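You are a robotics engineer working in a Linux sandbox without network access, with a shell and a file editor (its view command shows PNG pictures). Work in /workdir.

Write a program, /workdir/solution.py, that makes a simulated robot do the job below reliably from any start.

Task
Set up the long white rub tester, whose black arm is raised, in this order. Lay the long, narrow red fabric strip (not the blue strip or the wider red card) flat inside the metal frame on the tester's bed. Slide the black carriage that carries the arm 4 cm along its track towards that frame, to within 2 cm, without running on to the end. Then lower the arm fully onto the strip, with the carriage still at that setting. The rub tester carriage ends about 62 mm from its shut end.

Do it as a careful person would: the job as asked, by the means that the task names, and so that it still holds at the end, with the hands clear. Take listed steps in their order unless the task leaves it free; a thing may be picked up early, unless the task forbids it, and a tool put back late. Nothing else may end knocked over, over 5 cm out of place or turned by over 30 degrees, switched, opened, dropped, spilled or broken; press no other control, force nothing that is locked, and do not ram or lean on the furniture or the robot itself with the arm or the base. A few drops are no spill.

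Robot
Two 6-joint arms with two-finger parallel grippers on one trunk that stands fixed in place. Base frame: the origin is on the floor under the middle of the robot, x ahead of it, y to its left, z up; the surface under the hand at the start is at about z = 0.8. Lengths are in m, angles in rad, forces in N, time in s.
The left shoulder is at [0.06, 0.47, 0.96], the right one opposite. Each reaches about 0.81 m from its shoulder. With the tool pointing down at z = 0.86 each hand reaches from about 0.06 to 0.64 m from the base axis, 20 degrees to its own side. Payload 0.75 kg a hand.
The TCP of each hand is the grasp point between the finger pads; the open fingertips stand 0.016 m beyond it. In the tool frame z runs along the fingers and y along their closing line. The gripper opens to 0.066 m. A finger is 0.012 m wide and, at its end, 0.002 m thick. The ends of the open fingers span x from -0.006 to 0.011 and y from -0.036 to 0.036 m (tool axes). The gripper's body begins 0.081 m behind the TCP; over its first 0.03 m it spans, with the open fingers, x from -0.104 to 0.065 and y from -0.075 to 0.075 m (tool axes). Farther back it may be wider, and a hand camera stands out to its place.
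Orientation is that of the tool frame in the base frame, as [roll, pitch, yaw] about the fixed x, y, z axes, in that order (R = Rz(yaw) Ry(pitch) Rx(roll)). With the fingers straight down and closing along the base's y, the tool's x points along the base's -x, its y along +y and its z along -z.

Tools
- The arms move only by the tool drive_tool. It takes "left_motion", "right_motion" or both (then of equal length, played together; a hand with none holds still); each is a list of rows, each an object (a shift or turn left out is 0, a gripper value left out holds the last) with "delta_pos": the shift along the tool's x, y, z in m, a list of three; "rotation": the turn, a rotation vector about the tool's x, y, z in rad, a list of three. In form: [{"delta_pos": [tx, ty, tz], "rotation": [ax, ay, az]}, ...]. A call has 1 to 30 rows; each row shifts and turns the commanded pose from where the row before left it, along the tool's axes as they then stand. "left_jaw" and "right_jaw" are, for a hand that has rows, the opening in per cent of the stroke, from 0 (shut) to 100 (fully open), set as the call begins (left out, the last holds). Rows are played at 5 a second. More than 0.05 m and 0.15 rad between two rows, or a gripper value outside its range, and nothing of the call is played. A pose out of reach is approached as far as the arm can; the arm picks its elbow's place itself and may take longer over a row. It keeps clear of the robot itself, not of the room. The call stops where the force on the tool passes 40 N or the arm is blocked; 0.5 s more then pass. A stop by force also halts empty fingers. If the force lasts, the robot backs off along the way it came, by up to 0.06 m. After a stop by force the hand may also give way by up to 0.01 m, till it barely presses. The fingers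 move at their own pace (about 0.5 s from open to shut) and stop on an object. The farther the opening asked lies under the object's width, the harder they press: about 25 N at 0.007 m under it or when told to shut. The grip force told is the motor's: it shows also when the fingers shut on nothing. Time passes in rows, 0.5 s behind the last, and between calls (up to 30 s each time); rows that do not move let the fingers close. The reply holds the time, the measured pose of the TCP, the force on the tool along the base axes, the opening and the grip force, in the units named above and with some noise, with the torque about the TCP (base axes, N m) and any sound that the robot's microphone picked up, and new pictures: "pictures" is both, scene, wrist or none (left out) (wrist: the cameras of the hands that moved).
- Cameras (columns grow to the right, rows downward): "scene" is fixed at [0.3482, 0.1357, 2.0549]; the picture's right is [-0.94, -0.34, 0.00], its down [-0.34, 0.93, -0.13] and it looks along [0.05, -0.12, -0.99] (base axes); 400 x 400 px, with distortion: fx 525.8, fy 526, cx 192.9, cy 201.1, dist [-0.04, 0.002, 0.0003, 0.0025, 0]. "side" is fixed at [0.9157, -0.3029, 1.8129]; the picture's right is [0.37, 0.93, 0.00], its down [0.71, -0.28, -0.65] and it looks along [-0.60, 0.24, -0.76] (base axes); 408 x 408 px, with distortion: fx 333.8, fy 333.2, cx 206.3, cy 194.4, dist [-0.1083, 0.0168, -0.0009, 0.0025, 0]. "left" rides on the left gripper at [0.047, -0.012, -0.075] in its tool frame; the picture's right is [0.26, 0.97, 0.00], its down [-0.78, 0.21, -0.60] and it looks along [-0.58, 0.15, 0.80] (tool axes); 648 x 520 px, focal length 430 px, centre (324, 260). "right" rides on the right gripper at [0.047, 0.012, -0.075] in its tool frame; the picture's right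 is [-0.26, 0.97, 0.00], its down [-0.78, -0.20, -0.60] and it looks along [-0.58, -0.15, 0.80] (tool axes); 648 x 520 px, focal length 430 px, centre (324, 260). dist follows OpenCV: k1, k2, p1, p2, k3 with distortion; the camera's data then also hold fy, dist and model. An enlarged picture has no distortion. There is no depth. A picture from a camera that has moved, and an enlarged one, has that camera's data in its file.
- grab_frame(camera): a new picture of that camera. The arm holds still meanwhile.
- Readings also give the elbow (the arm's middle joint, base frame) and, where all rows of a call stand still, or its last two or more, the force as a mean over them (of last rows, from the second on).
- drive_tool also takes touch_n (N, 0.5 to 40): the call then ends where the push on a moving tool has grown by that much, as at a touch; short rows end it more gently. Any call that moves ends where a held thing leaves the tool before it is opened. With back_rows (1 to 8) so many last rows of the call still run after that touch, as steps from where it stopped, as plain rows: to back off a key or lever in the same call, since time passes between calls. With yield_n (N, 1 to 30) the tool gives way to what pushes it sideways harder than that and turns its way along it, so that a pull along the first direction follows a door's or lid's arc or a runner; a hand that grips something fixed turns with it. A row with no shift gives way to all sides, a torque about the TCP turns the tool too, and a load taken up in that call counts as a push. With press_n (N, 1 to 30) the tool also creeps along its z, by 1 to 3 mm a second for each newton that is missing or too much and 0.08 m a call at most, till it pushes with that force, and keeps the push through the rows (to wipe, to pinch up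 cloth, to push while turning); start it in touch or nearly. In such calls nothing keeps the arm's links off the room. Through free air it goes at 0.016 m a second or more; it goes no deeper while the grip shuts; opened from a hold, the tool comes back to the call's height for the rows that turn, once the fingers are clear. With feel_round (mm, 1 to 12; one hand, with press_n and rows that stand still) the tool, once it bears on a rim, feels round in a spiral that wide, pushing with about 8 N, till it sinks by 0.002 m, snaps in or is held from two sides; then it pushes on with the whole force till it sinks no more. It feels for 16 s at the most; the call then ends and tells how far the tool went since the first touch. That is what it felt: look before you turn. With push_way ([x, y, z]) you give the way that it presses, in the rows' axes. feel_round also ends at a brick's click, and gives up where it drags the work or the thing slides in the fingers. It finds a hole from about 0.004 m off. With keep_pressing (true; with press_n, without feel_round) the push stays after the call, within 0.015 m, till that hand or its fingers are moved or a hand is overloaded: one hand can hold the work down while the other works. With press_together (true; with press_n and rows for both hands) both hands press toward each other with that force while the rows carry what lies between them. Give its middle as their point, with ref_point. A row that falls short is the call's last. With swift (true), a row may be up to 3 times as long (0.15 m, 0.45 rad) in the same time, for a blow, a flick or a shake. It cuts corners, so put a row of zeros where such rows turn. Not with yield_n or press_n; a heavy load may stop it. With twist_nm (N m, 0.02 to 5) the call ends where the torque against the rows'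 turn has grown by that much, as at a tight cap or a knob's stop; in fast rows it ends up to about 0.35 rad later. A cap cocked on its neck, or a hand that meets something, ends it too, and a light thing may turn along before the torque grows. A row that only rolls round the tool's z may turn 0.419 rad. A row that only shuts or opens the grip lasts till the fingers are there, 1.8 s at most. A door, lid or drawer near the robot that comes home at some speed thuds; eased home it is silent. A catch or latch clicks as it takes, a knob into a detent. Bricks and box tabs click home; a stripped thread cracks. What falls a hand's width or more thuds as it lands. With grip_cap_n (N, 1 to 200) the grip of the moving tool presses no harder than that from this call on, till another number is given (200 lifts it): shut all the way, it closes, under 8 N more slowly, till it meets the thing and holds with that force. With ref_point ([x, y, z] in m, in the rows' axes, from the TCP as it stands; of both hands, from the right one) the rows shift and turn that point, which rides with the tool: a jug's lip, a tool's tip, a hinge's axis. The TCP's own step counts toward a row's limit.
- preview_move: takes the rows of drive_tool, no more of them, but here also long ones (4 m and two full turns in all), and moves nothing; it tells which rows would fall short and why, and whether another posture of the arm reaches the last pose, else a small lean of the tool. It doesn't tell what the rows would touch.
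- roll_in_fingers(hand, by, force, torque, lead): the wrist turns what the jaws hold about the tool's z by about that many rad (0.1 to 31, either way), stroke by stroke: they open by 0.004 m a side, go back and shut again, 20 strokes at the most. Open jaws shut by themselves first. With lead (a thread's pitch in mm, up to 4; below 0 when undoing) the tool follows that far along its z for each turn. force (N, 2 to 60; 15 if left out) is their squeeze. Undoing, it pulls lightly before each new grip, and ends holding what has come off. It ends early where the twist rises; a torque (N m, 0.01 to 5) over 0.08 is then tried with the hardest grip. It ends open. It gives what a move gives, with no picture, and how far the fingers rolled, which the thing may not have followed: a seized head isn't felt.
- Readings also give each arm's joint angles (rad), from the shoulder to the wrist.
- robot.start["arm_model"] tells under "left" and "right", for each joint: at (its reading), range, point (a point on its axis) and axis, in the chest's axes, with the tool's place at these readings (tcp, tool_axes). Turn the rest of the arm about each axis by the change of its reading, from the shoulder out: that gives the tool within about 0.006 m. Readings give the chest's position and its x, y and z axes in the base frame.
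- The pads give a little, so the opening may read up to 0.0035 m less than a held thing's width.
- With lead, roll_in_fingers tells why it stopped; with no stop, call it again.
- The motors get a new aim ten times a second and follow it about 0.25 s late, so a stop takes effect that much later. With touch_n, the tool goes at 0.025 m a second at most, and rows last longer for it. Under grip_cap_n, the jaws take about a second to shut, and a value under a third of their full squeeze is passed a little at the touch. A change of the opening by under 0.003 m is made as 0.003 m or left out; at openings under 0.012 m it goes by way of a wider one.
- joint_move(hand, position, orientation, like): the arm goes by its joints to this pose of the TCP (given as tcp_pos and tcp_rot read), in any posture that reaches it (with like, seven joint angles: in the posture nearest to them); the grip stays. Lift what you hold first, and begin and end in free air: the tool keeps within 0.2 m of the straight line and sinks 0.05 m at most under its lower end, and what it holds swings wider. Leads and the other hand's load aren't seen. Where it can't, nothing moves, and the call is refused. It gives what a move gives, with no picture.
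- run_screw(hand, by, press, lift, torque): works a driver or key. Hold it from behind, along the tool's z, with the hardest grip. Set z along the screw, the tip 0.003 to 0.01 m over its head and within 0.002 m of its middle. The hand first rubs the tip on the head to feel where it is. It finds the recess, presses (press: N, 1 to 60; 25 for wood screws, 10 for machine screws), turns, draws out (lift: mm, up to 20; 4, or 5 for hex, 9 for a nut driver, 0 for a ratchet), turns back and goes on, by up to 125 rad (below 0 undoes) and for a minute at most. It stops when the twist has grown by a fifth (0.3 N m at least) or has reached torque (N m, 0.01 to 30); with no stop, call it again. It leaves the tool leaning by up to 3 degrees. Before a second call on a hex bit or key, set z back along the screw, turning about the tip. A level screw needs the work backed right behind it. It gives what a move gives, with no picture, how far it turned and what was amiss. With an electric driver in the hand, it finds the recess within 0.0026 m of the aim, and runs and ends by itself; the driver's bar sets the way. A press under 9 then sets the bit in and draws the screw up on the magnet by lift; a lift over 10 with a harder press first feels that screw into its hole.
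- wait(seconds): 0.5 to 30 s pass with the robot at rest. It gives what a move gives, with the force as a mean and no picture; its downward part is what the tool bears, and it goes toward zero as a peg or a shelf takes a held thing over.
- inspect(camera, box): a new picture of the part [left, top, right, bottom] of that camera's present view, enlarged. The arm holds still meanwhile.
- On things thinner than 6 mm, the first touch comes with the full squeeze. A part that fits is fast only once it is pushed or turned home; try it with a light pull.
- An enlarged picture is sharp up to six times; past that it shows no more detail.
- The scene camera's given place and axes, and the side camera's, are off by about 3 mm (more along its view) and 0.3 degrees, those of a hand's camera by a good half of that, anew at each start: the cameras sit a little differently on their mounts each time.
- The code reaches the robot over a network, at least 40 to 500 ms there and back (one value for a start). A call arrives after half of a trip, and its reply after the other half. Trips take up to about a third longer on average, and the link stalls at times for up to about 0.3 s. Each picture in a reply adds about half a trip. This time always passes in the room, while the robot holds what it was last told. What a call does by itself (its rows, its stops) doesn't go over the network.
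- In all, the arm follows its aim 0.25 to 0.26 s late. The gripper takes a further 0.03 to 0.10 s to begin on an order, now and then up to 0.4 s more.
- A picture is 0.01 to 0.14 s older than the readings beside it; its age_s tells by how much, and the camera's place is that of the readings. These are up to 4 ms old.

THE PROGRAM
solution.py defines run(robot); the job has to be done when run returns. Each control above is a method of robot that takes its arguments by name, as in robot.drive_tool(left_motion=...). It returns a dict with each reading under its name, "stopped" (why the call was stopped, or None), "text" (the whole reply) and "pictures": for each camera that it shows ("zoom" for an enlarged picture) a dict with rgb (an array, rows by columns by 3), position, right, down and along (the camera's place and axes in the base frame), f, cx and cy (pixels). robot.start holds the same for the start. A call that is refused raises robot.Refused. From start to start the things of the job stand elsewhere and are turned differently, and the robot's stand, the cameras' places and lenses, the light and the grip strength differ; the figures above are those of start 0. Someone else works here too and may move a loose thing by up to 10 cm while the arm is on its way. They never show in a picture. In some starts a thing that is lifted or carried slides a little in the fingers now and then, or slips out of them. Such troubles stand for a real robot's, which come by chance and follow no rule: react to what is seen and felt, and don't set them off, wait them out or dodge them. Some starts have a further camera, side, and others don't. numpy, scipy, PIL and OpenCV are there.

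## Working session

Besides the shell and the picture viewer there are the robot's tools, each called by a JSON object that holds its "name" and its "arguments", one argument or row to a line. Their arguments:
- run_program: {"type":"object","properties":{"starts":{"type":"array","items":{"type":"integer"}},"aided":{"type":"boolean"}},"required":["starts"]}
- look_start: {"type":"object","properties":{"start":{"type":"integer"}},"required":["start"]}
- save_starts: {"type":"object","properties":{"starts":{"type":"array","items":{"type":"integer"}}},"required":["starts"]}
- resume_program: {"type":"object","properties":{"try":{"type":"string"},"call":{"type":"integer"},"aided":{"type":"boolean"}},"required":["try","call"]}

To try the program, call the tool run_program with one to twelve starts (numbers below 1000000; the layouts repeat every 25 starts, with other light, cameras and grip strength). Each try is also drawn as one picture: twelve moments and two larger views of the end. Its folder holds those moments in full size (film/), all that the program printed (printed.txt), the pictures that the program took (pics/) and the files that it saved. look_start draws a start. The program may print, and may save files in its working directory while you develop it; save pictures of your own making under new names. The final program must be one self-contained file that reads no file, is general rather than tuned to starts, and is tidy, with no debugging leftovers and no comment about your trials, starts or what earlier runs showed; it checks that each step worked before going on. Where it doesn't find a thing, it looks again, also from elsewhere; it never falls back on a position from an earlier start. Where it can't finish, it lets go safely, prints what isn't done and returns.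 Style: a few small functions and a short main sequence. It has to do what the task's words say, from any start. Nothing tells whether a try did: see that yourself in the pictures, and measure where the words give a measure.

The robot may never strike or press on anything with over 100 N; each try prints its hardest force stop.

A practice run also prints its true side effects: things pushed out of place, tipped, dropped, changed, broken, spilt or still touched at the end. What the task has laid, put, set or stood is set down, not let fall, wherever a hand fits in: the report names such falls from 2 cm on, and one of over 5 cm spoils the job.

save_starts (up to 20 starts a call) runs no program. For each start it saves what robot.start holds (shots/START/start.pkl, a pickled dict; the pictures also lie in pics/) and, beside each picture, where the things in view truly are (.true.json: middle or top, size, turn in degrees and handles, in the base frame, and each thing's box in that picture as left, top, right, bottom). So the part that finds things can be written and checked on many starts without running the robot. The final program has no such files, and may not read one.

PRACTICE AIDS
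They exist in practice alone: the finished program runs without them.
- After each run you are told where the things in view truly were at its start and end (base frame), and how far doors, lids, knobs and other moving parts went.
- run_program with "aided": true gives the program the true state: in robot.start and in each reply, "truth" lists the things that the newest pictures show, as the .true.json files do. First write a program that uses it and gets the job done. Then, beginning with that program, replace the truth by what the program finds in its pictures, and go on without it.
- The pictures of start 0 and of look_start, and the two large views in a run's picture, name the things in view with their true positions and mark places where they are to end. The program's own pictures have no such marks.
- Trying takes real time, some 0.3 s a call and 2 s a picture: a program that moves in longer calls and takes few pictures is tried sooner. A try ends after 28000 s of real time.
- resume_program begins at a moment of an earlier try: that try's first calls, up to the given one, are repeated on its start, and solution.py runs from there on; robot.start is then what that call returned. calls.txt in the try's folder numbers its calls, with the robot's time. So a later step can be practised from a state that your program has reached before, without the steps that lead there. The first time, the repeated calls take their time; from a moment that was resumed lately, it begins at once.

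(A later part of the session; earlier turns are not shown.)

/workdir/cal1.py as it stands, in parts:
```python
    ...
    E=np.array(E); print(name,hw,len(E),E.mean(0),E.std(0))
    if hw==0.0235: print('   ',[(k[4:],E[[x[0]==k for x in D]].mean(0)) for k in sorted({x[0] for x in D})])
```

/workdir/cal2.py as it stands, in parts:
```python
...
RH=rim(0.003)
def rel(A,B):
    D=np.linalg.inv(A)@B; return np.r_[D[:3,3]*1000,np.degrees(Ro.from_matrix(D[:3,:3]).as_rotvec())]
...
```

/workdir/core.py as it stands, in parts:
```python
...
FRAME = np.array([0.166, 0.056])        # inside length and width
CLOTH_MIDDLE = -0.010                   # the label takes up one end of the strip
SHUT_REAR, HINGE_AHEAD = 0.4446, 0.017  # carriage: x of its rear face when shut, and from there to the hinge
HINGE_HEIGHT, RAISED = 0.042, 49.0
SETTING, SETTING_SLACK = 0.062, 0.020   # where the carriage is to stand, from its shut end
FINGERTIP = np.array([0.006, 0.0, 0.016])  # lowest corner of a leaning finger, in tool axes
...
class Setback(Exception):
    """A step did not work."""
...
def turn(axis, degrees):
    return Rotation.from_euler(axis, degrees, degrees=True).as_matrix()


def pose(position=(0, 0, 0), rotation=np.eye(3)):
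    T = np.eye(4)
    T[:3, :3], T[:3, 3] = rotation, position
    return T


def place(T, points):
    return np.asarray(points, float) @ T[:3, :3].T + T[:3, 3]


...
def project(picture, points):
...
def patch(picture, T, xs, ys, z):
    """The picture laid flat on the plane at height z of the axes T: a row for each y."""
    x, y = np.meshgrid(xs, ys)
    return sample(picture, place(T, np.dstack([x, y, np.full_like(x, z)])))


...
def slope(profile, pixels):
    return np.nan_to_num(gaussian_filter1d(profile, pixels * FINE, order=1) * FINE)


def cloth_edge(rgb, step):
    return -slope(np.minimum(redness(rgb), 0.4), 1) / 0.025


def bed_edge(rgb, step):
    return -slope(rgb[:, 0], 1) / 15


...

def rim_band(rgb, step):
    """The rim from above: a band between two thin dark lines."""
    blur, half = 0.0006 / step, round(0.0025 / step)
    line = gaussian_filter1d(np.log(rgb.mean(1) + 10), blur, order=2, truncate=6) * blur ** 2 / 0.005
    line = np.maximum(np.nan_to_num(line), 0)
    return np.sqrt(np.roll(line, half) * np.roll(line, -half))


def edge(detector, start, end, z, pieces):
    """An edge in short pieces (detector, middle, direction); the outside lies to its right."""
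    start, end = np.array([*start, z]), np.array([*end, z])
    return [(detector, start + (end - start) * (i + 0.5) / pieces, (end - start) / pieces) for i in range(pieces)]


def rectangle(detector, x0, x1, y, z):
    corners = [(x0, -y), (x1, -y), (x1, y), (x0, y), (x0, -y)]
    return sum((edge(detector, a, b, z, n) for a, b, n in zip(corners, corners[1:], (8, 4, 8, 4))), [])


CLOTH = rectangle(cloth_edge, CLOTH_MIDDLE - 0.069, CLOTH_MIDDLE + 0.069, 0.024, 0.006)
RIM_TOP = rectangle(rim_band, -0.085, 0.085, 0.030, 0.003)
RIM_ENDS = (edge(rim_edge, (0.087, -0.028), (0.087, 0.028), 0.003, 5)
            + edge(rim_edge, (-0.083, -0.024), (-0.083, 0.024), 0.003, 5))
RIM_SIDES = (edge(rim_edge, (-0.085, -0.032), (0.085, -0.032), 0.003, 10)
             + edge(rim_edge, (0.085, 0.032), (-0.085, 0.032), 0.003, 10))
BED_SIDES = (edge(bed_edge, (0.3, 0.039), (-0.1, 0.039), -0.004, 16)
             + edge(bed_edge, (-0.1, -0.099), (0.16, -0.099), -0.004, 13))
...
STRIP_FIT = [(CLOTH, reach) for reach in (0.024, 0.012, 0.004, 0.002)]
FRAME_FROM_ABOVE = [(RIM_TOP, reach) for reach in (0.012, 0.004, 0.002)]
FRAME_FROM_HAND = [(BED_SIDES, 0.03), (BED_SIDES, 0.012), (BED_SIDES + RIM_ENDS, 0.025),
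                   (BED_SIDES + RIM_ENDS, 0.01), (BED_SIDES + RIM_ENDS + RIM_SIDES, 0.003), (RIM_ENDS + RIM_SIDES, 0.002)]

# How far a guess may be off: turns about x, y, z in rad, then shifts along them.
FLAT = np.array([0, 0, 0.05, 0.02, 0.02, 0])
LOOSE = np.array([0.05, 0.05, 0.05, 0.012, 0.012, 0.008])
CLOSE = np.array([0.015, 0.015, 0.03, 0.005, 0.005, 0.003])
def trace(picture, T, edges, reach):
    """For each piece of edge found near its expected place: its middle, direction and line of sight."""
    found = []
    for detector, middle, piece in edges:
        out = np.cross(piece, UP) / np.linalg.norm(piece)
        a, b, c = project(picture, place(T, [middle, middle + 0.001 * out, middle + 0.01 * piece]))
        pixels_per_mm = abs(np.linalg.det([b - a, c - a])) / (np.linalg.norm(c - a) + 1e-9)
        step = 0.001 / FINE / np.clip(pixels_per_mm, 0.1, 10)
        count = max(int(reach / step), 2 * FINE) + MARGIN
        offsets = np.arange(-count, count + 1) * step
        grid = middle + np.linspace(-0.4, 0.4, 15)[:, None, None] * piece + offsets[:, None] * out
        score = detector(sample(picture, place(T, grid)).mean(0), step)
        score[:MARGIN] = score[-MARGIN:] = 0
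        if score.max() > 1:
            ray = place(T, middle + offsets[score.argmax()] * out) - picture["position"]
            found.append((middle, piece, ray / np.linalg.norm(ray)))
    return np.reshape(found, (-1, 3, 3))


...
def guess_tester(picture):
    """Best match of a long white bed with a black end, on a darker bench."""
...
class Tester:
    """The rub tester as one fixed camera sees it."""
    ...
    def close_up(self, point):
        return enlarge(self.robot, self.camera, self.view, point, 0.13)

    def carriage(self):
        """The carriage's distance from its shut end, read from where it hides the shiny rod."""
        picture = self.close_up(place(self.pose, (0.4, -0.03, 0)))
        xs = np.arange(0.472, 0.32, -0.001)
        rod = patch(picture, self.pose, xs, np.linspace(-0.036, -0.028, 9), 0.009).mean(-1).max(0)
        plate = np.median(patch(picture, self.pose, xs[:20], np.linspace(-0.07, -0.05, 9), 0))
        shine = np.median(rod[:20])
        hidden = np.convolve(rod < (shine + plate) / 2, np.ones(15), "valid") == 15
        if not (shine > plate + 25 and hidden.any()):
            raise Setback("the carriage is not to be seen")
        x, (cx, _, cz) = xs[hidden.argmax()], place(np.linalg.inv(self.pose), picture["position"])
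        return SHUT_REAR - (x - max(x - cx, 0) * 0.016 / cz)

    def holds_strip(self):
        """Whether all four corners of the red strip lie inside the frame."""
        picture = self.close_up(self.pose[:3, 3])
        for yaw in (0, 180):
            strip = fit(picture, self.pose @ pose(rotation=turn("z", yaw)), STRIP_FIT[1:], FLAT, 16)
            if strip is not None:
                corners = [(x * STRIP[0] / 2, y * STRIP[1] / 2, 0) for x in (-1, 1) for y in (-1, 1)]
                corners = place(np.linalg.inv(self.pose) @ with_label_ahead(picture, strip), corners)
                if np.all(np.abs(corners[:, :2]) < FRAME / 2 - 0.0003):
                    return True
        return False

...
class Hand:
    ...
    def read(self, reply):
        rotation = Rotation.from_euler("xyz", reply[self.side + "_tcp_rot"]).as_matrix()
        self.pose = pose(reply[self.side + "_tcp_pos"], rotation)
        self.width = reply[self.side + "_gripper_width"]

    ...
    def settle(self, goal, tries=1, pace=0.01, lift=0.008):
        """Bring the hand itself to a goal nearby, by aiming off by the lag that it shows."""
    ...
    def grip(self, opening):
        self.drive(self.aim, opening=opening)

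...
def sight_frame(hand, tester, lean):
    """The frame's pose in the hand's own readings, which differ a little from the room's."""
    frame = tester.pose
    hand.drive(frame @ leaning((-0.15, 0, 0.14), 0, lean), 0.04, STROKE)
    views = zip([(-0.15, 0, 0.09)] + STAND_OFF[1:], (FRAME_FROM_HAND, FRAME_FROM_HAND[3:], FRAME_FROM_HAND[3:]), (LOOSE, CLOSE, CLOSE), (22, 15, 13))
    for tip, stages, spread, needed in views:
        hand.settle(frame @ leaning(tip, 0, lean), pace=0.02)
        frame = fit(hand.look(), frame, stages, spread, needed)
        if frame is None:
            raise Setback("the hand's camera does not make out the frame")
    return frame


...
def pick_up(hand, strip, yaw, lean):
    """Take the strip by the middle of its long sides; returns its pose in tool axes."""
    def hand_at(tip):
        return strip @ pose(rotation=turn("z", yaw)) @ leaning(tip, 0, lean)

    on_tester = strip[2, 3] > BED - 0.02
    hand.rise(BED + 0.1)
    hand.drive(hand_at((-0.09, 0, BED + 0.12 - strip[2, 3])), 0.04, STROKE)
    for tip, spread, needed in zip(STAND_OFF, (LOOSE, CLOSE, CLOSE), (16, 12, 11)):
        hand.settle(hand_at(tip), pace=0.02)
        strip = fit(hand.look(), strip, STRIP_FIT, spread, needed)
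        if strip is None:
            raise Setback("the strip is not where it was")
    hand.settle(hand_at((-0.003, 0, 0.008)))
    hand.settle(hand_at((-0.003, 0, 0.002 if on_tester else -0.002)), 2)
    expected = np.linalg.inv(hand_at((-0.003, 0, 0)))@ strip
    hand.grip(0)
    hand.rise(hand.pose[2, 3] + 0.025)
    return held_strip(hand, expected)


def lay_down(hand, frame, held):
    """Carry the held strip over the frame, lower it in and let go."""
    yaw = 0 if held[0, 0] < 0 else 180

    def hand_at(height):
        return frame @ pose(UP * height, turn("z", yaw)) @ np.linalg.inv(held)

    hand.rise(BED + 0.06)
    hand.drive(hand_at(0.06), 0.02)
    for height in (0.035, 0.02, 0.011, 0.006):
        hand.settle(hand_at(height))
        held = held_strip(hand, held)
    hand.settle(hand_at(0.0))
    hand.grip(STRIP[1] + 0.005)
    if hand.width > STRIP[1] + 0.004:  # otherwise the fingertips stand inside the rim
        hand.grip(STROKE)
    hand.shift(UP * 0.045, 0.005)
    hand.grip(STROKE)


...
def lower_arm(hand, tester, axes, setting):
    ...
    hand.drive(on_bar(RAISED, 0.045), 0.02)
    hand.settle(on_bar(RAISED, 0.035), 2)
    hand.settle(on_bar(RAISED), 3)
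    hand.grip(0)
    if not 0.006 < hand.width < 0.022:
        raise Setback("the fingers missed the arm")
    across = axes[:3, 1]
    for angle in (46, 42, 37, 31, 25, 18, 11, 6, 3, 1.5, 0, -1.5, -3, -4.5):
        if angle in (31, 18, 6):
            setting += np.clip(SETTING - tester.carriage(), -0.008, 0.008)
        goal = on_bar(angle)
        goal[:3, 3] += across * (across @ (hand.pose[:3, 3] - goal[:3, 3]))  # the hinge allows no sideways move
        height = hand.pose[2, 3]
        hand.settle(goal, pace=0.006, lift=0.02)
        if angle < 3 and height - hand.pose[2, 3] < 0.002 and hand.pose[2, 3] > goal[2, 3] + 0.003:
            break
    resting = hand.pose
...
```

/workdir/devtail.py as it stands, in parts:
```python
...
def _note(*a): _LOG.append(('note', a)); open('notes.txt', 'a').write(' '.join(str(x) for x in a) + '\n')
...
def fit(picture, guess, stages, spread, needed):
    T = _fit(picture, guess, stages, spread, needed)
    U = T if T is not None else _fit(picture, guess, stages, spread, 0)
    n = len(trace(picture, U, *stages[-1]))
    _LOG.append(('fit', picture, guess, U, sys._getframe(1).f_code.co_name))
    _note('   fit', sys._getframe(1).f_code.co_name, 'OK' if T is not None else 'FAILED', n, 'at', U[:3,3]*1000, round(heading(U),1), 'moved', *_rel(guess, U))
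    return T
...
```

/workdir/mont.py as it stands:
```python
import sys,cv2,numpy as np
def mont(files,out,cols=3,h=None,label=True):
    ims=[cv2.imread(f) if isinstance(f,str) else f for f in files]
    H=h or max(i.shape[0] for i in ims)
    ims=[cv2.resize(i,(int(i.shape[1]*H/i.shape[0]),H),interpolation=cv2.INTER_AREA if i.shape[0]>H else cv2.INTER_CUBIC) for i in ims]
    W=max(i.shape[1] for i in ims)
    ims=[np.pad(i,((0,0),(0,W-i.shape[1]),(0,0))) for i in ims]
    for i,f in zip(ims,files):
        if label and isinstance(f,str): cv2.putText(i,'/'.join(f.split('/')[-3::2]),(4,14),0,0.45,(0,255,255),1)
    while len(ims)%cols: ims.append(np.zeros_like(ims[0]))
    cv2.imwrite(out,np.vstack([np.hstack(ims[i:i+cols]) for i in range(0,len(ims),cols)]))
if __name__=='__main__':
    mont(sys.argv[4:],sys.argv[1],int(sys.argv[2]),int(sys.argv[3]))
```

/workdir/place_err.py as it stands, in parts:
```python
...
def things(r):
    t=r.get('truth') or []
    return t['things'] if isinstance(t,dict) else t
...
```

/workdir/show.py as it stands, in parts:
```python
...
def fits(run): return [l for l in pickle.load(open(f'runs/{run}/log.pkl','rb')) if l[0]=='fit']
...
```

```bash
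cd /workdir && cat > cal3.py <<'EOF'
from cal2 import *
RL=C.rectangle(C.rim_edge,-0.087,0.087,0.032,0.003)
rng=np.random.default_rng(0)
st=[(RH,r) for r in (0.028,0.014,0.005,0.002)]
near=[(RH,0.009),(RH,0.004),(RL,0.003),(RL,0.002)]
for d in sorted(sum((glob.glob('runs/'+a+'*') for a in sys.argv[1:]),[])):
    F=fits(d[5:]); S=[f for f in F if f[4]=='sight_frame'][-3:]
    V=C.fit(S[0][1],S[0][2],st,C.LOOSE,0)
    for _,pic,g,T,_ in S[1:]:
        G0=V; V=C.fit(pic,V,near,C.CLOSE,0); E=[]
        for i in range(12):
            G=G0@C.pose(rng.normal(size=3)*[.003,.002,.002],Ro.from_rotvec(rng.normal(size=3)*0.01).as_matrix())
            E.append(rel(V,C.fit(pic,G,near,C.CLOSE,0)))
        print(d[5:],rel(T,V),[n for n in range(24,5,-1) if C.fit(pic,V,near[-1:],C.CLOSE,n) is not None][0],'spread',np.abs(E).max(0))
EOF
python3 cal3.py 015 016
```

```text
015_start0 [ 0.8  0.2  0.5  0.   0.6 -0.3] 16 spread [1.5 0.4 0.7 0.6 0.9 0.4]
015_start0 [ 0.4  0.   0.1  0.1  0.2 -0. ] 15 spread [0.6 0.1 0.1 0.3 0.2 0.1]
015_start1 [-0.7 -0.4 -0.7  0.3 -0.7  0.4] 15 spread [10.2  0.1  0.5  0.8  0.4  0.1]
015_start1 [-0.4 -0.  -0.1  0.1 -0.2  0. ] 15 spread [9.4 0.1 0.2 1.  0.3 0.1]
016_start2 [ 0.6  0.3  0.  -1.5  0.3 -0.2] 15 spread [1.8 0.3 0.1 2.8 0.3 0.1]
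016_start2 [ 0.3  0.1 -0.1 -0.6  0.  -0. ] 15 spread [0.6 0.1 0.1 0.4 0.2 0.1]
016_start3 [-0.5 -0.  -0.1  0.1 -0.2  0. ] 17 spread [4.7 1.5 6.  0.4 3.  1.3]
016_start3 [-0.2  0.  -0.1 -0.  -0.1  0. ] 15 spread [0.5 0.  0.1 0.2 0.2 0.1]
016_start4 [-0.1 -0.1 -0.1  0.2 -0.1  0. ] 15 spread [0.5 1.  4.6 0.6 3.1 0.8]
016_start4 [ 0.   1.  -3.3 -0.2 -2.2 -0.8] 12 spread [1.1 0.6 1.8 0.4 1.1 0.3]
016_start5 [10.   1.  -6.5 -0.3 -0.9 -0.2] 16 spread [6.  0.2 1.  0.4 1.7 0.5]
016_start5 [ 3.2  1.2 -5.1 -0.2 -2.4 -0.7] 12 spread [9.6 1.1 4.6 0.5 2.4 0.8]
016_start6 [-0.5 -0.1  0.1  0.6 -0.1  0. ] 15 spread [3.4 0.2 0.5 2.1 0.3 0.1]
016_start6 [-0.3 -0.  -0.   0.2 -0.1 -0. ] 15 spread [0.9 1.2 4.  0.6 2.8 0.9]
016_start7 [-0.4 -0.   0.   0.1 -0.1 -0. ] 15 spread [4.6 0.1 0.2 0.8 0.3 0.1]
016_start7 [-0.2 -0.  -0.   0.  -0.1  0. ] 15 spread [0.5 0.1 0.1 0.5 0.2 0. ]
```

```bash
cd /workdir && cat > cal4.py <<'EOF'
from cal2 import *
B,E_,S_=C.BED_SIDES,C.RIM_ENDS,C.RIM_SIDES
TE=C.edge(tint_edge,(0.087,-0.028),(0.087,0.028),0.003,5)
variants={'old':C.FRAME_FROM_HAND[3:],
 'bed':[(B+E_,0.01),(B+E_+S_,0.003),(B+E_+S_,0.002)],
 'tintend':[(B+TE,0.012),(B+E_+S_,0.003),(E_+S_,0.002)],
 'tintall':[(B+RH,0.012),(B+TE+S_,0.003),(TE+S_,0.002)]}
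for name,near in variants.items():
  rng=np.random.default_rng(0); A=[];bad=0;n=0;D=[]
  for d in sorted(sum((glob.glob('runs/'+a+'*') for a in sys.argv[1:]),[])):
    F=fits(d[5:]); S=[f for f in F if f[4]=='sight_frame'][-3:]
    for _,pic,g,T,_ in S[1:]:
        V=C.fit(pic,g,near,C.CLOSE,0); D.append(rel(T,V))
        for i in range(10):
            G=g@C.pose(rng.normal(size=3)*[.003,.002,.002],Ro.from_rotvec(rng.normal(size=3)*0.01).as_matrix())
            e=rel(V,C.fit(pic,G,near,C.CLOSE,0)); A.append(e); bad+=np.abs(e[:3]).max()>2; n+=1
  print(name,bad,n,np.percentile(np.abs(A),90,axis=0),'vs old',np.mean(D,0),np.std(D,0))
EOF
python3 cal4.py 015 016
```

```text
old 16 160 [2.  0.1 0.2 0.4 0.3 0.1] vs old [-0. -0. -0.  0. -0.  0.] [0.3 0.1 0.2 0.  0.2 0.1]
bed 15 160 [0.5 0.  0.1 0.1 0.1 0. ] vs old [-0.1 -0.1 -0.2  0.3 -0.2  0.1] [0.4 0.1 0.2 0.3 0.3 0.1]
tintend 6 160 [0.7 0.1 0.2 0.4 0.3 0.1] vs old [-0. -0. -0. -0. -0.  0.] [0.2 0.1 0.3 0.1 0.2 0.1]
tintall 3 160 [0.6 0.1 0.1 0.4 0.2 0.1] vs old [-0.4 -0.  -0.  -0.  -0.   0. ] [0.4 0.1 0.2 0.1 0.2 0.1]
```

```bash
cd /workdir && python3 - <<'EOF'
s=open('core.py').read()
def rep(a,b):
    global s
    assert s.count(a)==1,(s.count(a),a)
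    s=s.replace(a,b)
def between(a,b,new):
    global s
    i=s.index(a); j=s.index(b,i); s=s[:i]+new+s[j:]
between('def cloth_edge','def bed_edge','''def cloth_edge(rgb, step):
    return -slope(np.maximum(rgb[:, 0] - rgb[:, 1:].max(1), 0), 1) / 4


''')
between('def rim_band','def edge(','''def rim_tint(rgb, step):
    """The step from bluish metal to the bed's warmer white, which shadows do not change."""
    tint = np.log((rgb[:, 2] + 10) / (rgb[:, 0] + 10))
    return -slope(np.minimum(tint, np.fmin.reduce(tint) + 0.15), 1.2) / 0.006


''')
s=s.replace('(rgb, step)','(rgb)').replace('.mean(0), step)','.mean(0))')
between('CLOTH = rect','BED_SIDES =','''CLOTH = rectangle(cloth_edge, CLOTH_MIDDLE - 0.069, CLOTH_MIDDLE + 0.069, 0.0237, 0.006)
RIM = rectangle(rim_tint, -0.087, 0.087, 0.032, 0.002)
RIM_CLOSE_UP = (edge(rim_tint, (0.087, -0.028), (0.087, 0.028), 0.003, 5)
                + edge(rim_edge, (-0.085, -0.032), (0.085, -0.032), 0.003, 10)
                + edge(rim_edge, (0.085, 0.032), (-0.085, 0.032), 0.003, 10))
''')
between('FRAME_FROM_ABOVE =','# How far a guess','''FRAME_FROM_ABOVE = [(RIM, reach) for reach in (0.012, 0.004, 0.002)]
FRAME_FROM_AFAR = [(BED_SIDES, 0.03), (BED_SIDES + RIM, 0.025)] + FRAME_FROM_ABOVE
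FRAME_FROM_NEAR = [(BED_SIDES + RIM, 0.012), (BED_SIDES + RIM_CLOSE_UP, 0.003), (RIM_CLOSE_UP, 0.002)]

''')
rep('(FRAME_FROM_HAND, FRAME_FROM_HAND[3:], FRAME_FROM_HAND[3:]), (LOOSE, CLOSE, CLOSE), (22, 15, 13))','(FRAME_FROM_AFAR, FRAME_FROM_NEAR, FRAME_FROM_NEAR), (LOOSE, CLOSE, CLOSE), (18, 15, 13))')
between('    def carriage(self):','    def holds_strip','''    def carriage(self):
        """The carriage's distance from its shut end, from the length of shiny rod behind it."""
        picture = self.close_up(place(self.pose, (0.4, -0.03, 0)))
        xs = np.arange(ROD_END + 0.012, 0.32, -0.001)
        light = patch(picture, self.pose, xs, np.arange(-0.042, -0.022, 0.0005), 0.009).mean(-1)
        row = light[:, 20:45].mean(1).argmax()
        rod = light[max(row - 3, 0):row + 4].max(0)
        plate, shine = np.median(light[:, :5]), np.median(rod[20:45])
        lit = rod > 0.6 * plate + 0.4 * shine
        end = lit.argmax()
        hidden = np.convolve(lit[end:], np.ones(10), "valid") == 0
        if not (shine > 1.3 * plate and 4 < end < 20 and hidden.any()):
            raise Setback("the carriage is not to be seen")
        rear = ROD_END - 0.001 * hidden.argmax()
        x, _, z = place(np.linalg.inv(self.pose), picture["position"])
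        return SHUT_REAR - rear + max(rear - x, 0) * 0.016 / z

''')
rep('HINGE_HEIGHT, RAISED = 0.042, 49.0\n','ROD_END, HINGE_HEIGHT, RAISED = 0.484, 0.042, 49.0\n')
rep('if angle in (31, 18, 6):','if angle in (18, 6):')
rep('''    hand.settle(hand_at((-0.003, 0, 0.008)))
    hand.settle(hand_at((-0.003, 0, 0.002 if on_tester else -0.002)), 2)
    expected = np.linalg.inv(hand_at((-0.003, 0, 0)))@ strip
''','''    if on_tester:
        hand.grip(FRAME[1] + 0.004)  # so that the fingertips land on the rim, not around it
    hand.settle(hand_at((-0.002, 0, 0.009)))
    hand.settle(hand_at((-0.002, 0, -0.002)))
    expected = np.linalg.inv(hand.pose) @ strip
''')
rep('''(0.035, 0.02, 0.011, 0.006):''','''(0.033, 0.018, 0.009, 0.003):''')
rep('''hand.settle(hand_at(0.0))''','''hand.settle(hand_at(-0.004))''')
open('core.py','w').write(s)
EOF
cat > cal5.py <<'EOF'
import sys,glob,pickle,numpy as np,core as C
from place_err import things
for d in sorted(sum((glob.glob('runs/'+a+'*') for a in sys.argv[1:]),[])):
    L=pickle.load(open(d+'/log.pkl','rb'))
    _,pic,g,T,_=[l for l in L if l[0]=='fit' and l[4]=='__init__'][-1]
    t=C.Tester.__new__(C.Tester); t.pose=C.fit(pic,g,C.FRAME_FROM_ABOVE,C.FLAT,17); out=[]
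    for l in L:
        if l[0]=='inspect' and l[1]['camera']=='scene':
            z=l[2]['pictures']['zoom']
            if np.abs(C.project(z,C.place(T,(0.4,-0.03,0)))-200).max()<100:
                t.close_up=lambda p:z; tr=[x['now'] for x in things(l[2]) if 'carriage' in x['name']]
                try: out.append(round(1000*(t.carriage()-(tr[0] if tr else 0)),1))
                except C.Setback: out.append('X')
    print(d,*out)
EOF
sed -i 's/^for d in sorted(sum((glob.glob(.runs\/.+a+.\*.) for a in sys.argv\[1:\]),\[\])):/for d in sorted(sum((glob.glob("runs\/"+a+"*") for a in sys.argv[1:]),[])) if __name__=="__main__" else []:/' place_err.py
python3 cal5.py 015 016
python3 - <<'EOF'
import pickle,numpy as np,cv2,core as C
from mont import mont
ims=[]
for n in range(40):
    s=pickle.load(open(f'shots/{n}/start.pkl','rb')); p=s['pictures']['scene']; T=C.guess_tester(p)
    im=np.uint8(np.nan_to_num(C.patch(p,T,np.arange(-.15,.6,.002),np.arange(-.12,.2,.002),0.009)))[...,::-1].copy()
    cv2.putText(im,f"{n} {np.round(p['position'],2)}",(2,150),0,0.45,(0,255,255),1); ims.append(im)
mont(ims,'v/a.png',5,160)
EOF
```

```text
Traceback (most recent call last):
  File "/workdir/cal5.py", line 12, in <module>
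    try: out.append(round(1000*(t.carriage()-(tr[0] if tr else 0)),1))
                                ~~~~~~~~~~^^
  File "/workdir/core.py", line 243, in carriage
    picture = self.close_up(place(self.pose, (0.4, -0.03, 0)))
                            ~~~~~^^^^^^^^^^^^^^^^^^^^^^^^^^^^
  File "/workdir/core.py", line 42, in place
    return np.asarray(points, float) @ T[:3, :3].T + T[:3, 3]
                                       ~^^^^^^^^
TypeError: 'NoneType' object is not subscriptable
```

View /workdir/v/a.png

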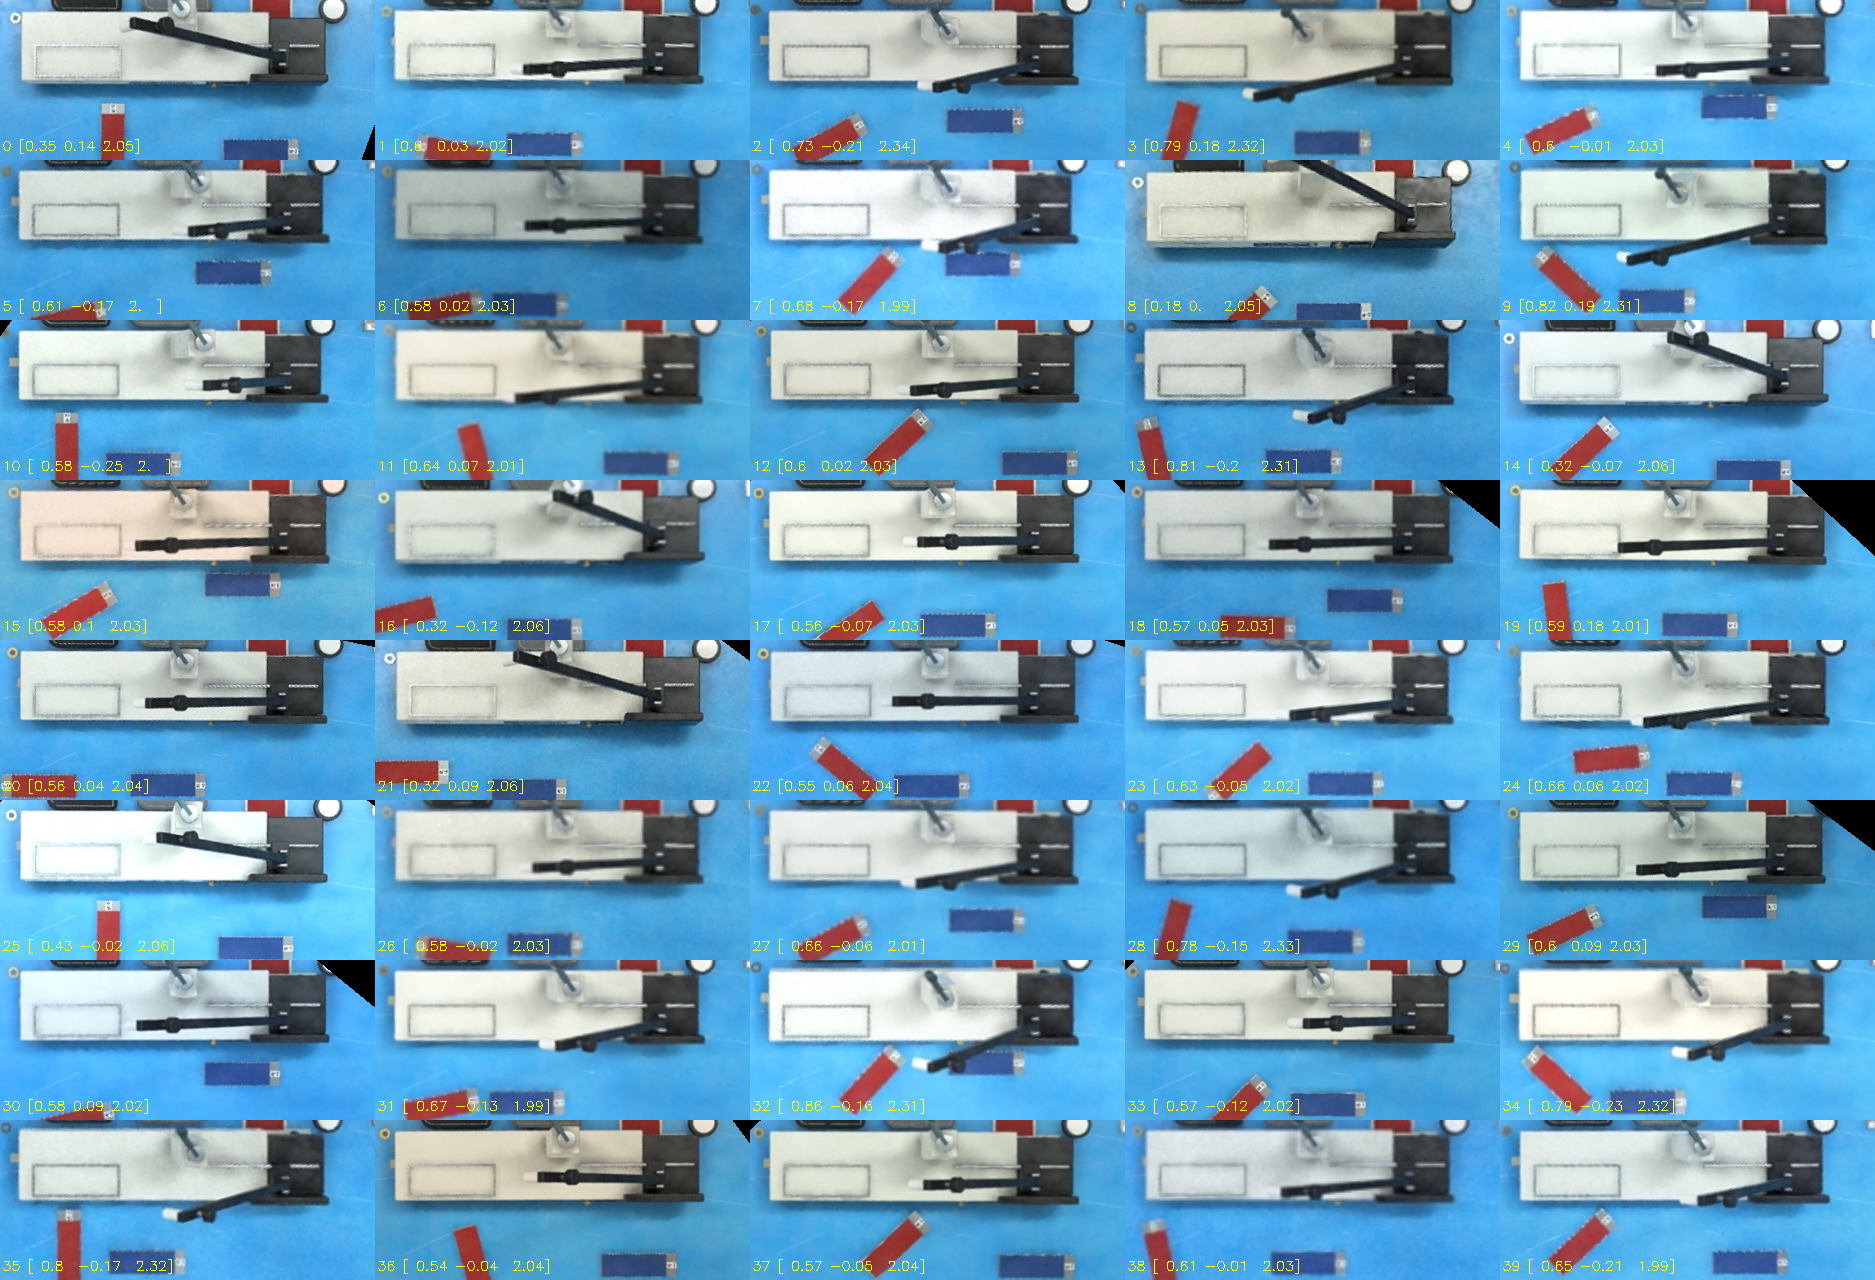

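```bash
cd /workdir && python3 - <<'EOF'
import glob,numpy as np,core as C
from show import *
np.set_printoptions(precision=1,suppress=True,linewidth=200)
for d in sorted(glob.glob('runs/01[56]*')):
    _,pic,g,T,who=fits(d[5:])[0]
    U=C.fit(pic,g,C.FRAME_FROM_ABOVE,C.FLAT,0)
    f=C.trace(pic,U,C.RIM,0.002); inv=np.linalg.inv(U); o=C.place(inv,pic['position']); r=f[:,2]@U[:3,:3]
    P=o+r*((0.002-o[2])/r[:,2])[:,None]; out=np.cross(f[:,1],C.UP); out/=np.linalg.norm(out,axis=1)[:,None]
    print(d[5:],np.sum((P-f[:,0])*out,1)*1000)
EOF
```

```text
015_start0 [1.7 1.5 1.5 1.5 1.3 1.5 1.5 1.5 1.  1.1 1.1 1.  1.  1.5 1.3 1.5 1.3 1.3 1.1 1.5 1.7 1.9 1.9 1.9]
015_start1 [1.1 1.1 1.1 1.2 1.2 1.2 1.1 1.1 1.1 1.1 1.1 1.1 1.3 1.3 1.4 1.1 1.1 1.  1.1 1.4 1.8 1.6 1.8 1.6]
016_start2 [0.9 0.9 0.9 0.9 0.9 1.  1.  1.  1.  0.8 1.  1.  0.8 1.  1.1 0.6 0.8 1.1 1.  1.  0.9 0.9 0.8 0.9]
016_start3 [0.8 1.  1.  1.  1.  1.  1.  1.  0.8 0.8 0.8 0.8 1.3 1.  1.  1.  1.  1.2 1.  1.  1.  0.8 1.  1. ]
016_start4 [1.1 1.1 1.1 1.2 1.1 0.9 1.1 0.9 1.3 1.1 1.1 1.1 1.6 1.4 1.1 0.8 0.8 1.1 1.3 1.4 1.4 1.4 1.4 1.4]
016_start5 [1.1 1.2 1.1 1.1 0.9 1.1 1.1 1.1 1.  1.  1.  1.1 1.1 1.3 0.9 0.9 0.9 1.2 1.1 1.2 0.9 0.9 0.8 1.1]
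016_start6 [1.1 1.2 1.1 1.1 1.1 1.2 1.1 0.9 0.6 1.  0.8 0.8 1.1 1.3 1.4 0.8 1.  1.4 1.3 1.1 0.8 0.8 1.  1. ]
016_start7 [0.9 0.9 1.1 0.9 0.9 1.1 0.8 0.9 0.8 0.8 0.8 0.8 1.  1.  1.1 0.8 0.8 1.1 1.  1.1 0.8 0.8 0.6 0.8]
```

```bash
cd /workdir && python3 - <<'EOF'
s=open('core.py').read()
i=s.index('CLOTH = rect'); j=s.index('BED_SIDES =')
s=s[:i]+'''CLOTH = rectangle(cloth_edge, CLOTH_MIDDLE - 0.069, CLOTH_MIDDLE + 0.069, 0.024, 0.006)
RIM = rectangle(rim_tint, -0.088, 0.088, 0.033, 0.002)
RIM_CLOSE_UP = (edge(rim_tint, (0.088, -0.028), (0.088, 0.028), 0.003, 5)
                + edge(rim_edge, (-0.085, -0.033), (0.085, -0.033), 0.003, 10)
                + edge(rim_edge, (0.085, 0.033), (-0.085, 0.033), 0.003, 10))
'''+s[j:]
open('core.py','w').write(s)
EOF
cat > cal1.py <<'EOF'
import sys,glob,pickle,numpy as np,core as C
from place_err import things
from cal2 import rel
np.set_printoptions(precision=1,suppress=True,linewidth=200)
A=[]
for d in sorted(sum((glob.glob('runs/'+a+'*') for a in sys.argv[1:]),[])):
    L=pickle.load(open(d+'/log.pkl','rb')); frame=None; tr=None; E=[]; k=0; M=[]
    for l in L:
        if l[0]=='fit':
            if l[4]=='sight_frame':
                g=l[2] if k%3==0 else frame
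                frame=C.fit(l[1],g,*((C.FRAME_FROM_AFAR,C.LOOSE) if k%3==0 else (C.FRAME_FROM_NEAR,C.CLOSE)),0); k+=1
                M.append([n for n in range(30,5,-1) if C.fit(l[1],frame,[((C.RIM if k%3==1 else C.RIM_CLOSE_UP),0.002)],C.CLOSE,n) is not None][0])
            if l[4]=='held_strip' and tr and tr['centre'][2]<0.882 and tr['centre'][0]>0.5:
                U=C.fit(l[1],l[2],C.STRIP_FIT,C.LOOSE,0)
                E.append((np.linalg.inv(frame)@U)[:3,3]*1000-np.array([tr['centre'][1]-bed[1],bed[0]-tr['centre'][0],tr['centre'][2]-0.865])*1000)
        elif l[0]!='note':
            T=things(l[2])
            for t in T:
                if t['name']=='rub tester bed': bed=t['top']
            S=[t for t in T if t['name']=='rub specimen']
            if S and l[0]!='drive_tool': tr=min(S,key=lambda t:np.hypot(t['centre'][0]-.55,t['centre'][1]+.135))
    print(d,M,np.mean(E,0)); A.append(np.mean(E,0))
print(np.mean(A,0),np.std(A,0))
EOF
python3 cal1.py 016; python3 cal5.py 015 016
```

```text
runs/016_start2 [24, 20, 18] [-2.2 -0.3 -0.3]
runs/016_start3 [24, 21, 18] [-1.7 -0.1 -0.2]
runs/016_start4 [24, 19, 19] [-1.5 -0.2 -0.7]
runs/016_start5 [23, 20, 18] [-2.3 -0.5 -0.4]
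runs/016_start6 [24, 20, 19] [-1.9  0.6 -1. ]
runs/016_start7 [23, 20, 19] [-1.6  0.1 -0.7]
[-1.9 -0.1 -0.5] [0.3 0.4 0.3]
runs/015_start0 22.6 76.9 82.8 69.0
runs/015_start1 22.2 68.5 74.5 65.6
runs/016_start2 0.4 0.2 0.2 0.5 1.0 0.4
runs/016_start3 0.1
runs/016_start4 1.1 1.7 1.7 1.7 1.6 1.6 1.2
runs/016_start5 1.6 1.1 1.0 1.1 1.4 1.5
runs/016_start6 0.7 1.4 0.6 1.0 0.7 1.0 0.7
runs/016_start7 0.5 -0.3 -0.4 0.1 0.4 -0.2
```

```bash
cd /workdir && sed -i 's/(0.088, 0.028), 0.003, 5)/(0.088, 0.028), 0.004, 5)/; s/(0.085, -0.033), 0.003, 10)/(0.085, -0.033), 0.004, 10)/; s/(-0.085, 0.033), 0.003, 10)/(-0.085, 0.033), 0.004, 10)/' core.py && python3 cal1.py 016 | tail -1; sed -i 's/(0.088, -0.028), (0.088, 0.028), 0.004/(0.088, -0.028), (0.088, 0.028), 0.003/' core.py;  python3 cal1.py 016 | tail -1; sed -i 's/(0.088, -0.028), (0.088, 0.028), 0.003/(0.0898, -0.028), (0.0898, 0.028), 0.003/;s/0.033), 0.004, 10)/0.033), 0.003, 10)/' core.py;  python3 cal1.py 016 | tail -1
```

```text
[-1.9 -0.1  0.4] [0.3 0.4 0.3]
[-3.8 -0.5 -0.3] [0.7 1.  1.5]
[-0.1 -0.1 -0.5] [0.4 0.4 0.3]
```

```bash
cd /workdir && python3 - <<'EOF'
s=open('core.py').read()
s=s.replace('0.0898','0.09').replace('= 0.484, 0.042','= 0.485, 0.042').replace('(0.033, 0.018, 0.009, 0.003):','(0.035, 0.02, 0.011, 0.006):').replace('hand_at(-0.004)','hand_at(-0.002)').replace('hand_at((-0.002, 0, -0.002))','hand_at((-0.002, 0, -0.001))').replace('FRAME[1] + 0.004','FRAME[1] + 0.005')
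open('core.py','w').write(s)
EOF
cat > misplace.py <<'EOF'

_lay_down = lay_down; _count = [0]
_OFF = [(0.006,0,0),(0,0.005,0),(0,-0.008,0),(0.002,0.002,6),(-0.006,-0.004,0),(0.02,-0.02,15),(-0.012,0.004,-4),(0,-0.065,0)]
def lay_down(hand, frame, held):
    _count[0] += 1
    k = _count[0]
    if k <= 3:
        x, y, a = _OFF[(k - 1 + 3 * (int(hand.robot.start['pictures']['scene']['rgb'].sum()) % 3)) % 8]
        _note('MISPLACE', x, y, a)
        frame = frame @ pose((x, y, 0.003), turn('z', a))
    _lay_down(hand, frame, held)
def slide_carriage(*a): raise Setback('skipped')
EOF
cat core.py devtail.py misplace.py > solution.py
```

```text
(no output)
```

{"name": "run_program", "arguments": {
  "starts": [3,8,9,10],
  "aided": true
}}

```text
start 3: the program ran to its end; ended at 216 s after 145 calls; force stops 0; side effects: none; picture: runs/017_start3/film.png
truly, at the start (base frame, m): rub specimen middle [0.378, -0.199, 0.803], turned -165.0 degrees; rub tester bed top [0.55, -0.135, 0.862], turned -90.0 degrees; rub tester carriage middle [0.558, 0.271, 0.878], slid to 0.0216 (shut 0.0, open 0.102); rub tester arm middle [0.55, 0.132, 1.066], turned to 49.2 degrees (shut -1.0, open 50.0)
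truly, at the end (base frame, m): rub specimen middle [0.549, -0.134, 0.865], turned -90.0 degrees; rub tester bed top [0.55, -0.135, 0.862], turned -90.0 degrees; rub tester carriage middle [0.558, 0.271, 0.878], slid to 0.0216 (shut 0.0, open 0.102); rub tester arm middle [0.55, 0.132, 1.066], turned to 49.2 degrees (shut -1.0, open 50.0)
truly, parts that move: rub tester carriage slides from 0 (shut) to 102 (open) mm: 21.6 at the start, 21.6 to 21.6 on the way, 21.6 at the end; rub tester arm turns from -1 (shut) to 50 (open) degrees: 49.2 at the start, 49.2 to 49.2 on the way, 49.2 at the end; eyelet press ram slides from 0 (shut) to 42 (open) mm: -0 at the start, -0 to -0 on the way, -0 at the end; rub tester crank turns from 0 (shut) to 360 (open) degrees: 55.1 at the start, 55.1 to 55.1 on the way, 55.1 at the end; needle detector sense dial turns from 0 (shut) to 60 (open) degrees: 0 at the start, 0 to 0 on the way, 0 at the end; rub tester counter zero button slides from 0 (shut) to 3 (open) mm: -0 at the start, -0 to -0 on the way, -0 at the end
Not done: slide the carriage, lower the arm (skipped).

start 8: the program ran to its end; ended at 123 s after 77 calls; force stops 0; side effects: none; picture: runs/017_start8/film.png
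truly, at the start (base frame, m): rub specimen middle [0.36, -0.059, 0.803], turned 46.0 degrees; rub tester bed top [0.55, -0.135, 0.862], turned -90.0 degrees; rub tester carriage middle [0.558, 0.271, 0.878], slid to 0.0216 (shut 0.0, open 0.102); rub tester arm middle [0.55, 0.132, 1.066], turned to 49.2 degrees (shut -1.0, open 50.0)
truly, at the end (base frame, m): rub specimen middle [0.547, -0.136, 0.867], turned 90.0 degrees; rub tester bed top [0.55, -0.135, 0.862], turned -90.0 degrees; rub tester carriage middle [0.558, 0.271, 0.878], slid to 0.0216 (shut 0.0, open 0.102); rub tester arm middle [0.55, 0.132, 1.066], turned to 49.2 degrees (shut -1.0, open 50.0)
truly, parts that move: rub tester carriage slides from 0 (shut) to 102 (open) mm: 21.6 at the start, 21.6 to 21.6 on the way, 21.6 at the end; rub tester arm turns from -1 (shut) to 50 (open) degrees: 49.2 at the start, 49.2 to 49.2 on the way, 49.2 at the end; eyelet press ram slides from 0 (shut) to 42 (open) mm: -0 at the start, -0 to -0 on the way, -0 at the end; rub tester crank turns from 0 (shut) to 360 (open) degrees: 55.1 at the start, 55.1 to 55.1 on the way, 55.1 at the end; needle detector sense dial turns from 0 (shut) to 60 (open) degrees: 0 at the start, 0 to 0 on the way, 0 at the end; rub tester counter zero button slides from 0 (shut) to 3 (open) mm: -0 at the start, -0 to -0 on the way, -0 at the end; inspection bench second door turns from 0 (shut) to 100 (open) degrees: 0 at the start, 0 to 0 on the way, 0 at the end
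Not done: slide the carriage, lower the arm (skipped).

start 9: the program ran to its end; ended at 146 s after 112 calls; force stops 0; side effects: none; picture: runs/017_start9/film.png
truly, at the start (base frame, m): rub specimen middle [0.416, -0.171, 0.803], turned -47.0 degrees; rub tester bed top [0.55, -0.135, 0.862], turned -90.0 degrees; rub tester carriage middle [0.558, 0.271, 0.878], slid to 0.0216 (shut 0.0, open 0.102); rub tester arm middle [0.55, 0.132, 1.066], turned to 49.2 degrees (shut -1.0, open 50.0)
truly, at the end (base frame, m): rub specimen middle [0.604, -0.142, 0.867], turned 90.0 degrees; rub tester bed top [0.55, -0.135, 0.862], turned -90.0 degrees; rub tester carriage middle [0.558, 0.271, 0.878], slid to 0.0216 (shut 0.0, open 0.102); rub tester arm middle [0.55, 0.132, 1.066], turned to 49.2 degrees (shut -1.0, open 50.0)
truly, parts that move: rub tester carriage slides from 0 (shut) to 102 (open) mm: 21.6 at the start, 21.6 to 21.6 on the way, 21.6 at the end; rub tester arm turns from -1 (shut) to 50 (open) degrees: 49.2 at the start, 49.2 to 49.2 on the way, 49.2 at the end; eyelet press ram slides from 0 (shut) to 42 (open) mm: -0 at the start, -0 to -0 on the way, -0 at the end; rub tester crank turns from 0 (shut) to 360 (open) degrees: 55.1 at the start, 55.1 to 55.1 on the way, 55.1 at the end; needle detector sense dial turns from 0 (shut) to 60 (open) degrees: 0 at the start, 0 to 0 on the way, 0 at the end; rub tester counter zero button slides from 0 (shut) to 3 (open) mm: -0 at the start, -0 to -0 on the way, -0 at the end
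Trying the strip again: the strip is not where it was
Trying the strip again: the strip is not where it was
Trying the strip again: the strip is not where it was
Trying the strip again: the strip is not where it was
Not done: lay the strip in the frame, slide the carriage, lower the arm (the strip is not where it was).

start 10: the program ran to its end; ended at 202 s after 157 calls; force stops 0; side effects: none; picture: runs/017_start10/film.png
truly, at the start (base frame, m): rub specimen middle [0.399, -0.148, 0.803], turned 0.0 degrees; rub tester bed top [0.55, -0.135, 0.862], turned -90.0 degrees; rub tester carriage middle [0.558, 0.271, 0.878], slid to 0.0216 (shut 0.0, open 0.102); rub tester arm middle [0.55, 0.132, 1.066], turned to 49.2 degrees (shut -1.0, open 50.0)
truly, at the end (base frame, m): rub specimen middle [0.55, -0.136, 0.865], turned 90.0 degrees; rub tester bed top [0.55, -0.135, 0.862], turned -90.0 degrees; rub tester carriage middle [0.558, 0.271, 0.878], slid to 0.0216 (shut 0.0, open 0.102); rub tester arm middle [0.55, 0.132, 1.066], turned to 49.2 degrees (shut -1.0, open 50.0)
truly, parts that move: rub tester carriage slides from 0 (shut) to 102 (open) mm: 21.6 at the start, 21.6 to 21.6 on the way, 21.6 at the end; rub tester arm turns from -1 (shut) to 50 (open) degrees: 49.2 at the start, 49.2 to 49.2 on the way, 49.2 at the end; eyelet press ram slides from 0 (shut) to 42 (open) mm: -0 at the start, -0 to -0 on the way, -0 at the end; rub tester crank turns from 0 (shut) to 360 (open) degrees: 55.1 at the start, 55.1 to 55.1 on the way, 55.1 at the end; needle detector sense dial turns from 0 (shut) to 60 (open) degrees: 0 at the start, 0 to 0 on the way, 0 at the end; rub tester counter zero button slides from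 0 (shut) to 3 (open) mm: -0 at the start, -0 to -0 on the way, -0 at the end; needle detector power switch turns from -7 (shut) to 7 (open) degrees: -7 at the start, -7 to -7 on the way, -7 at the end
Trying the strip again: the strip is not where it was
Not done: slide the carriage, lower the arm (skipped).
```

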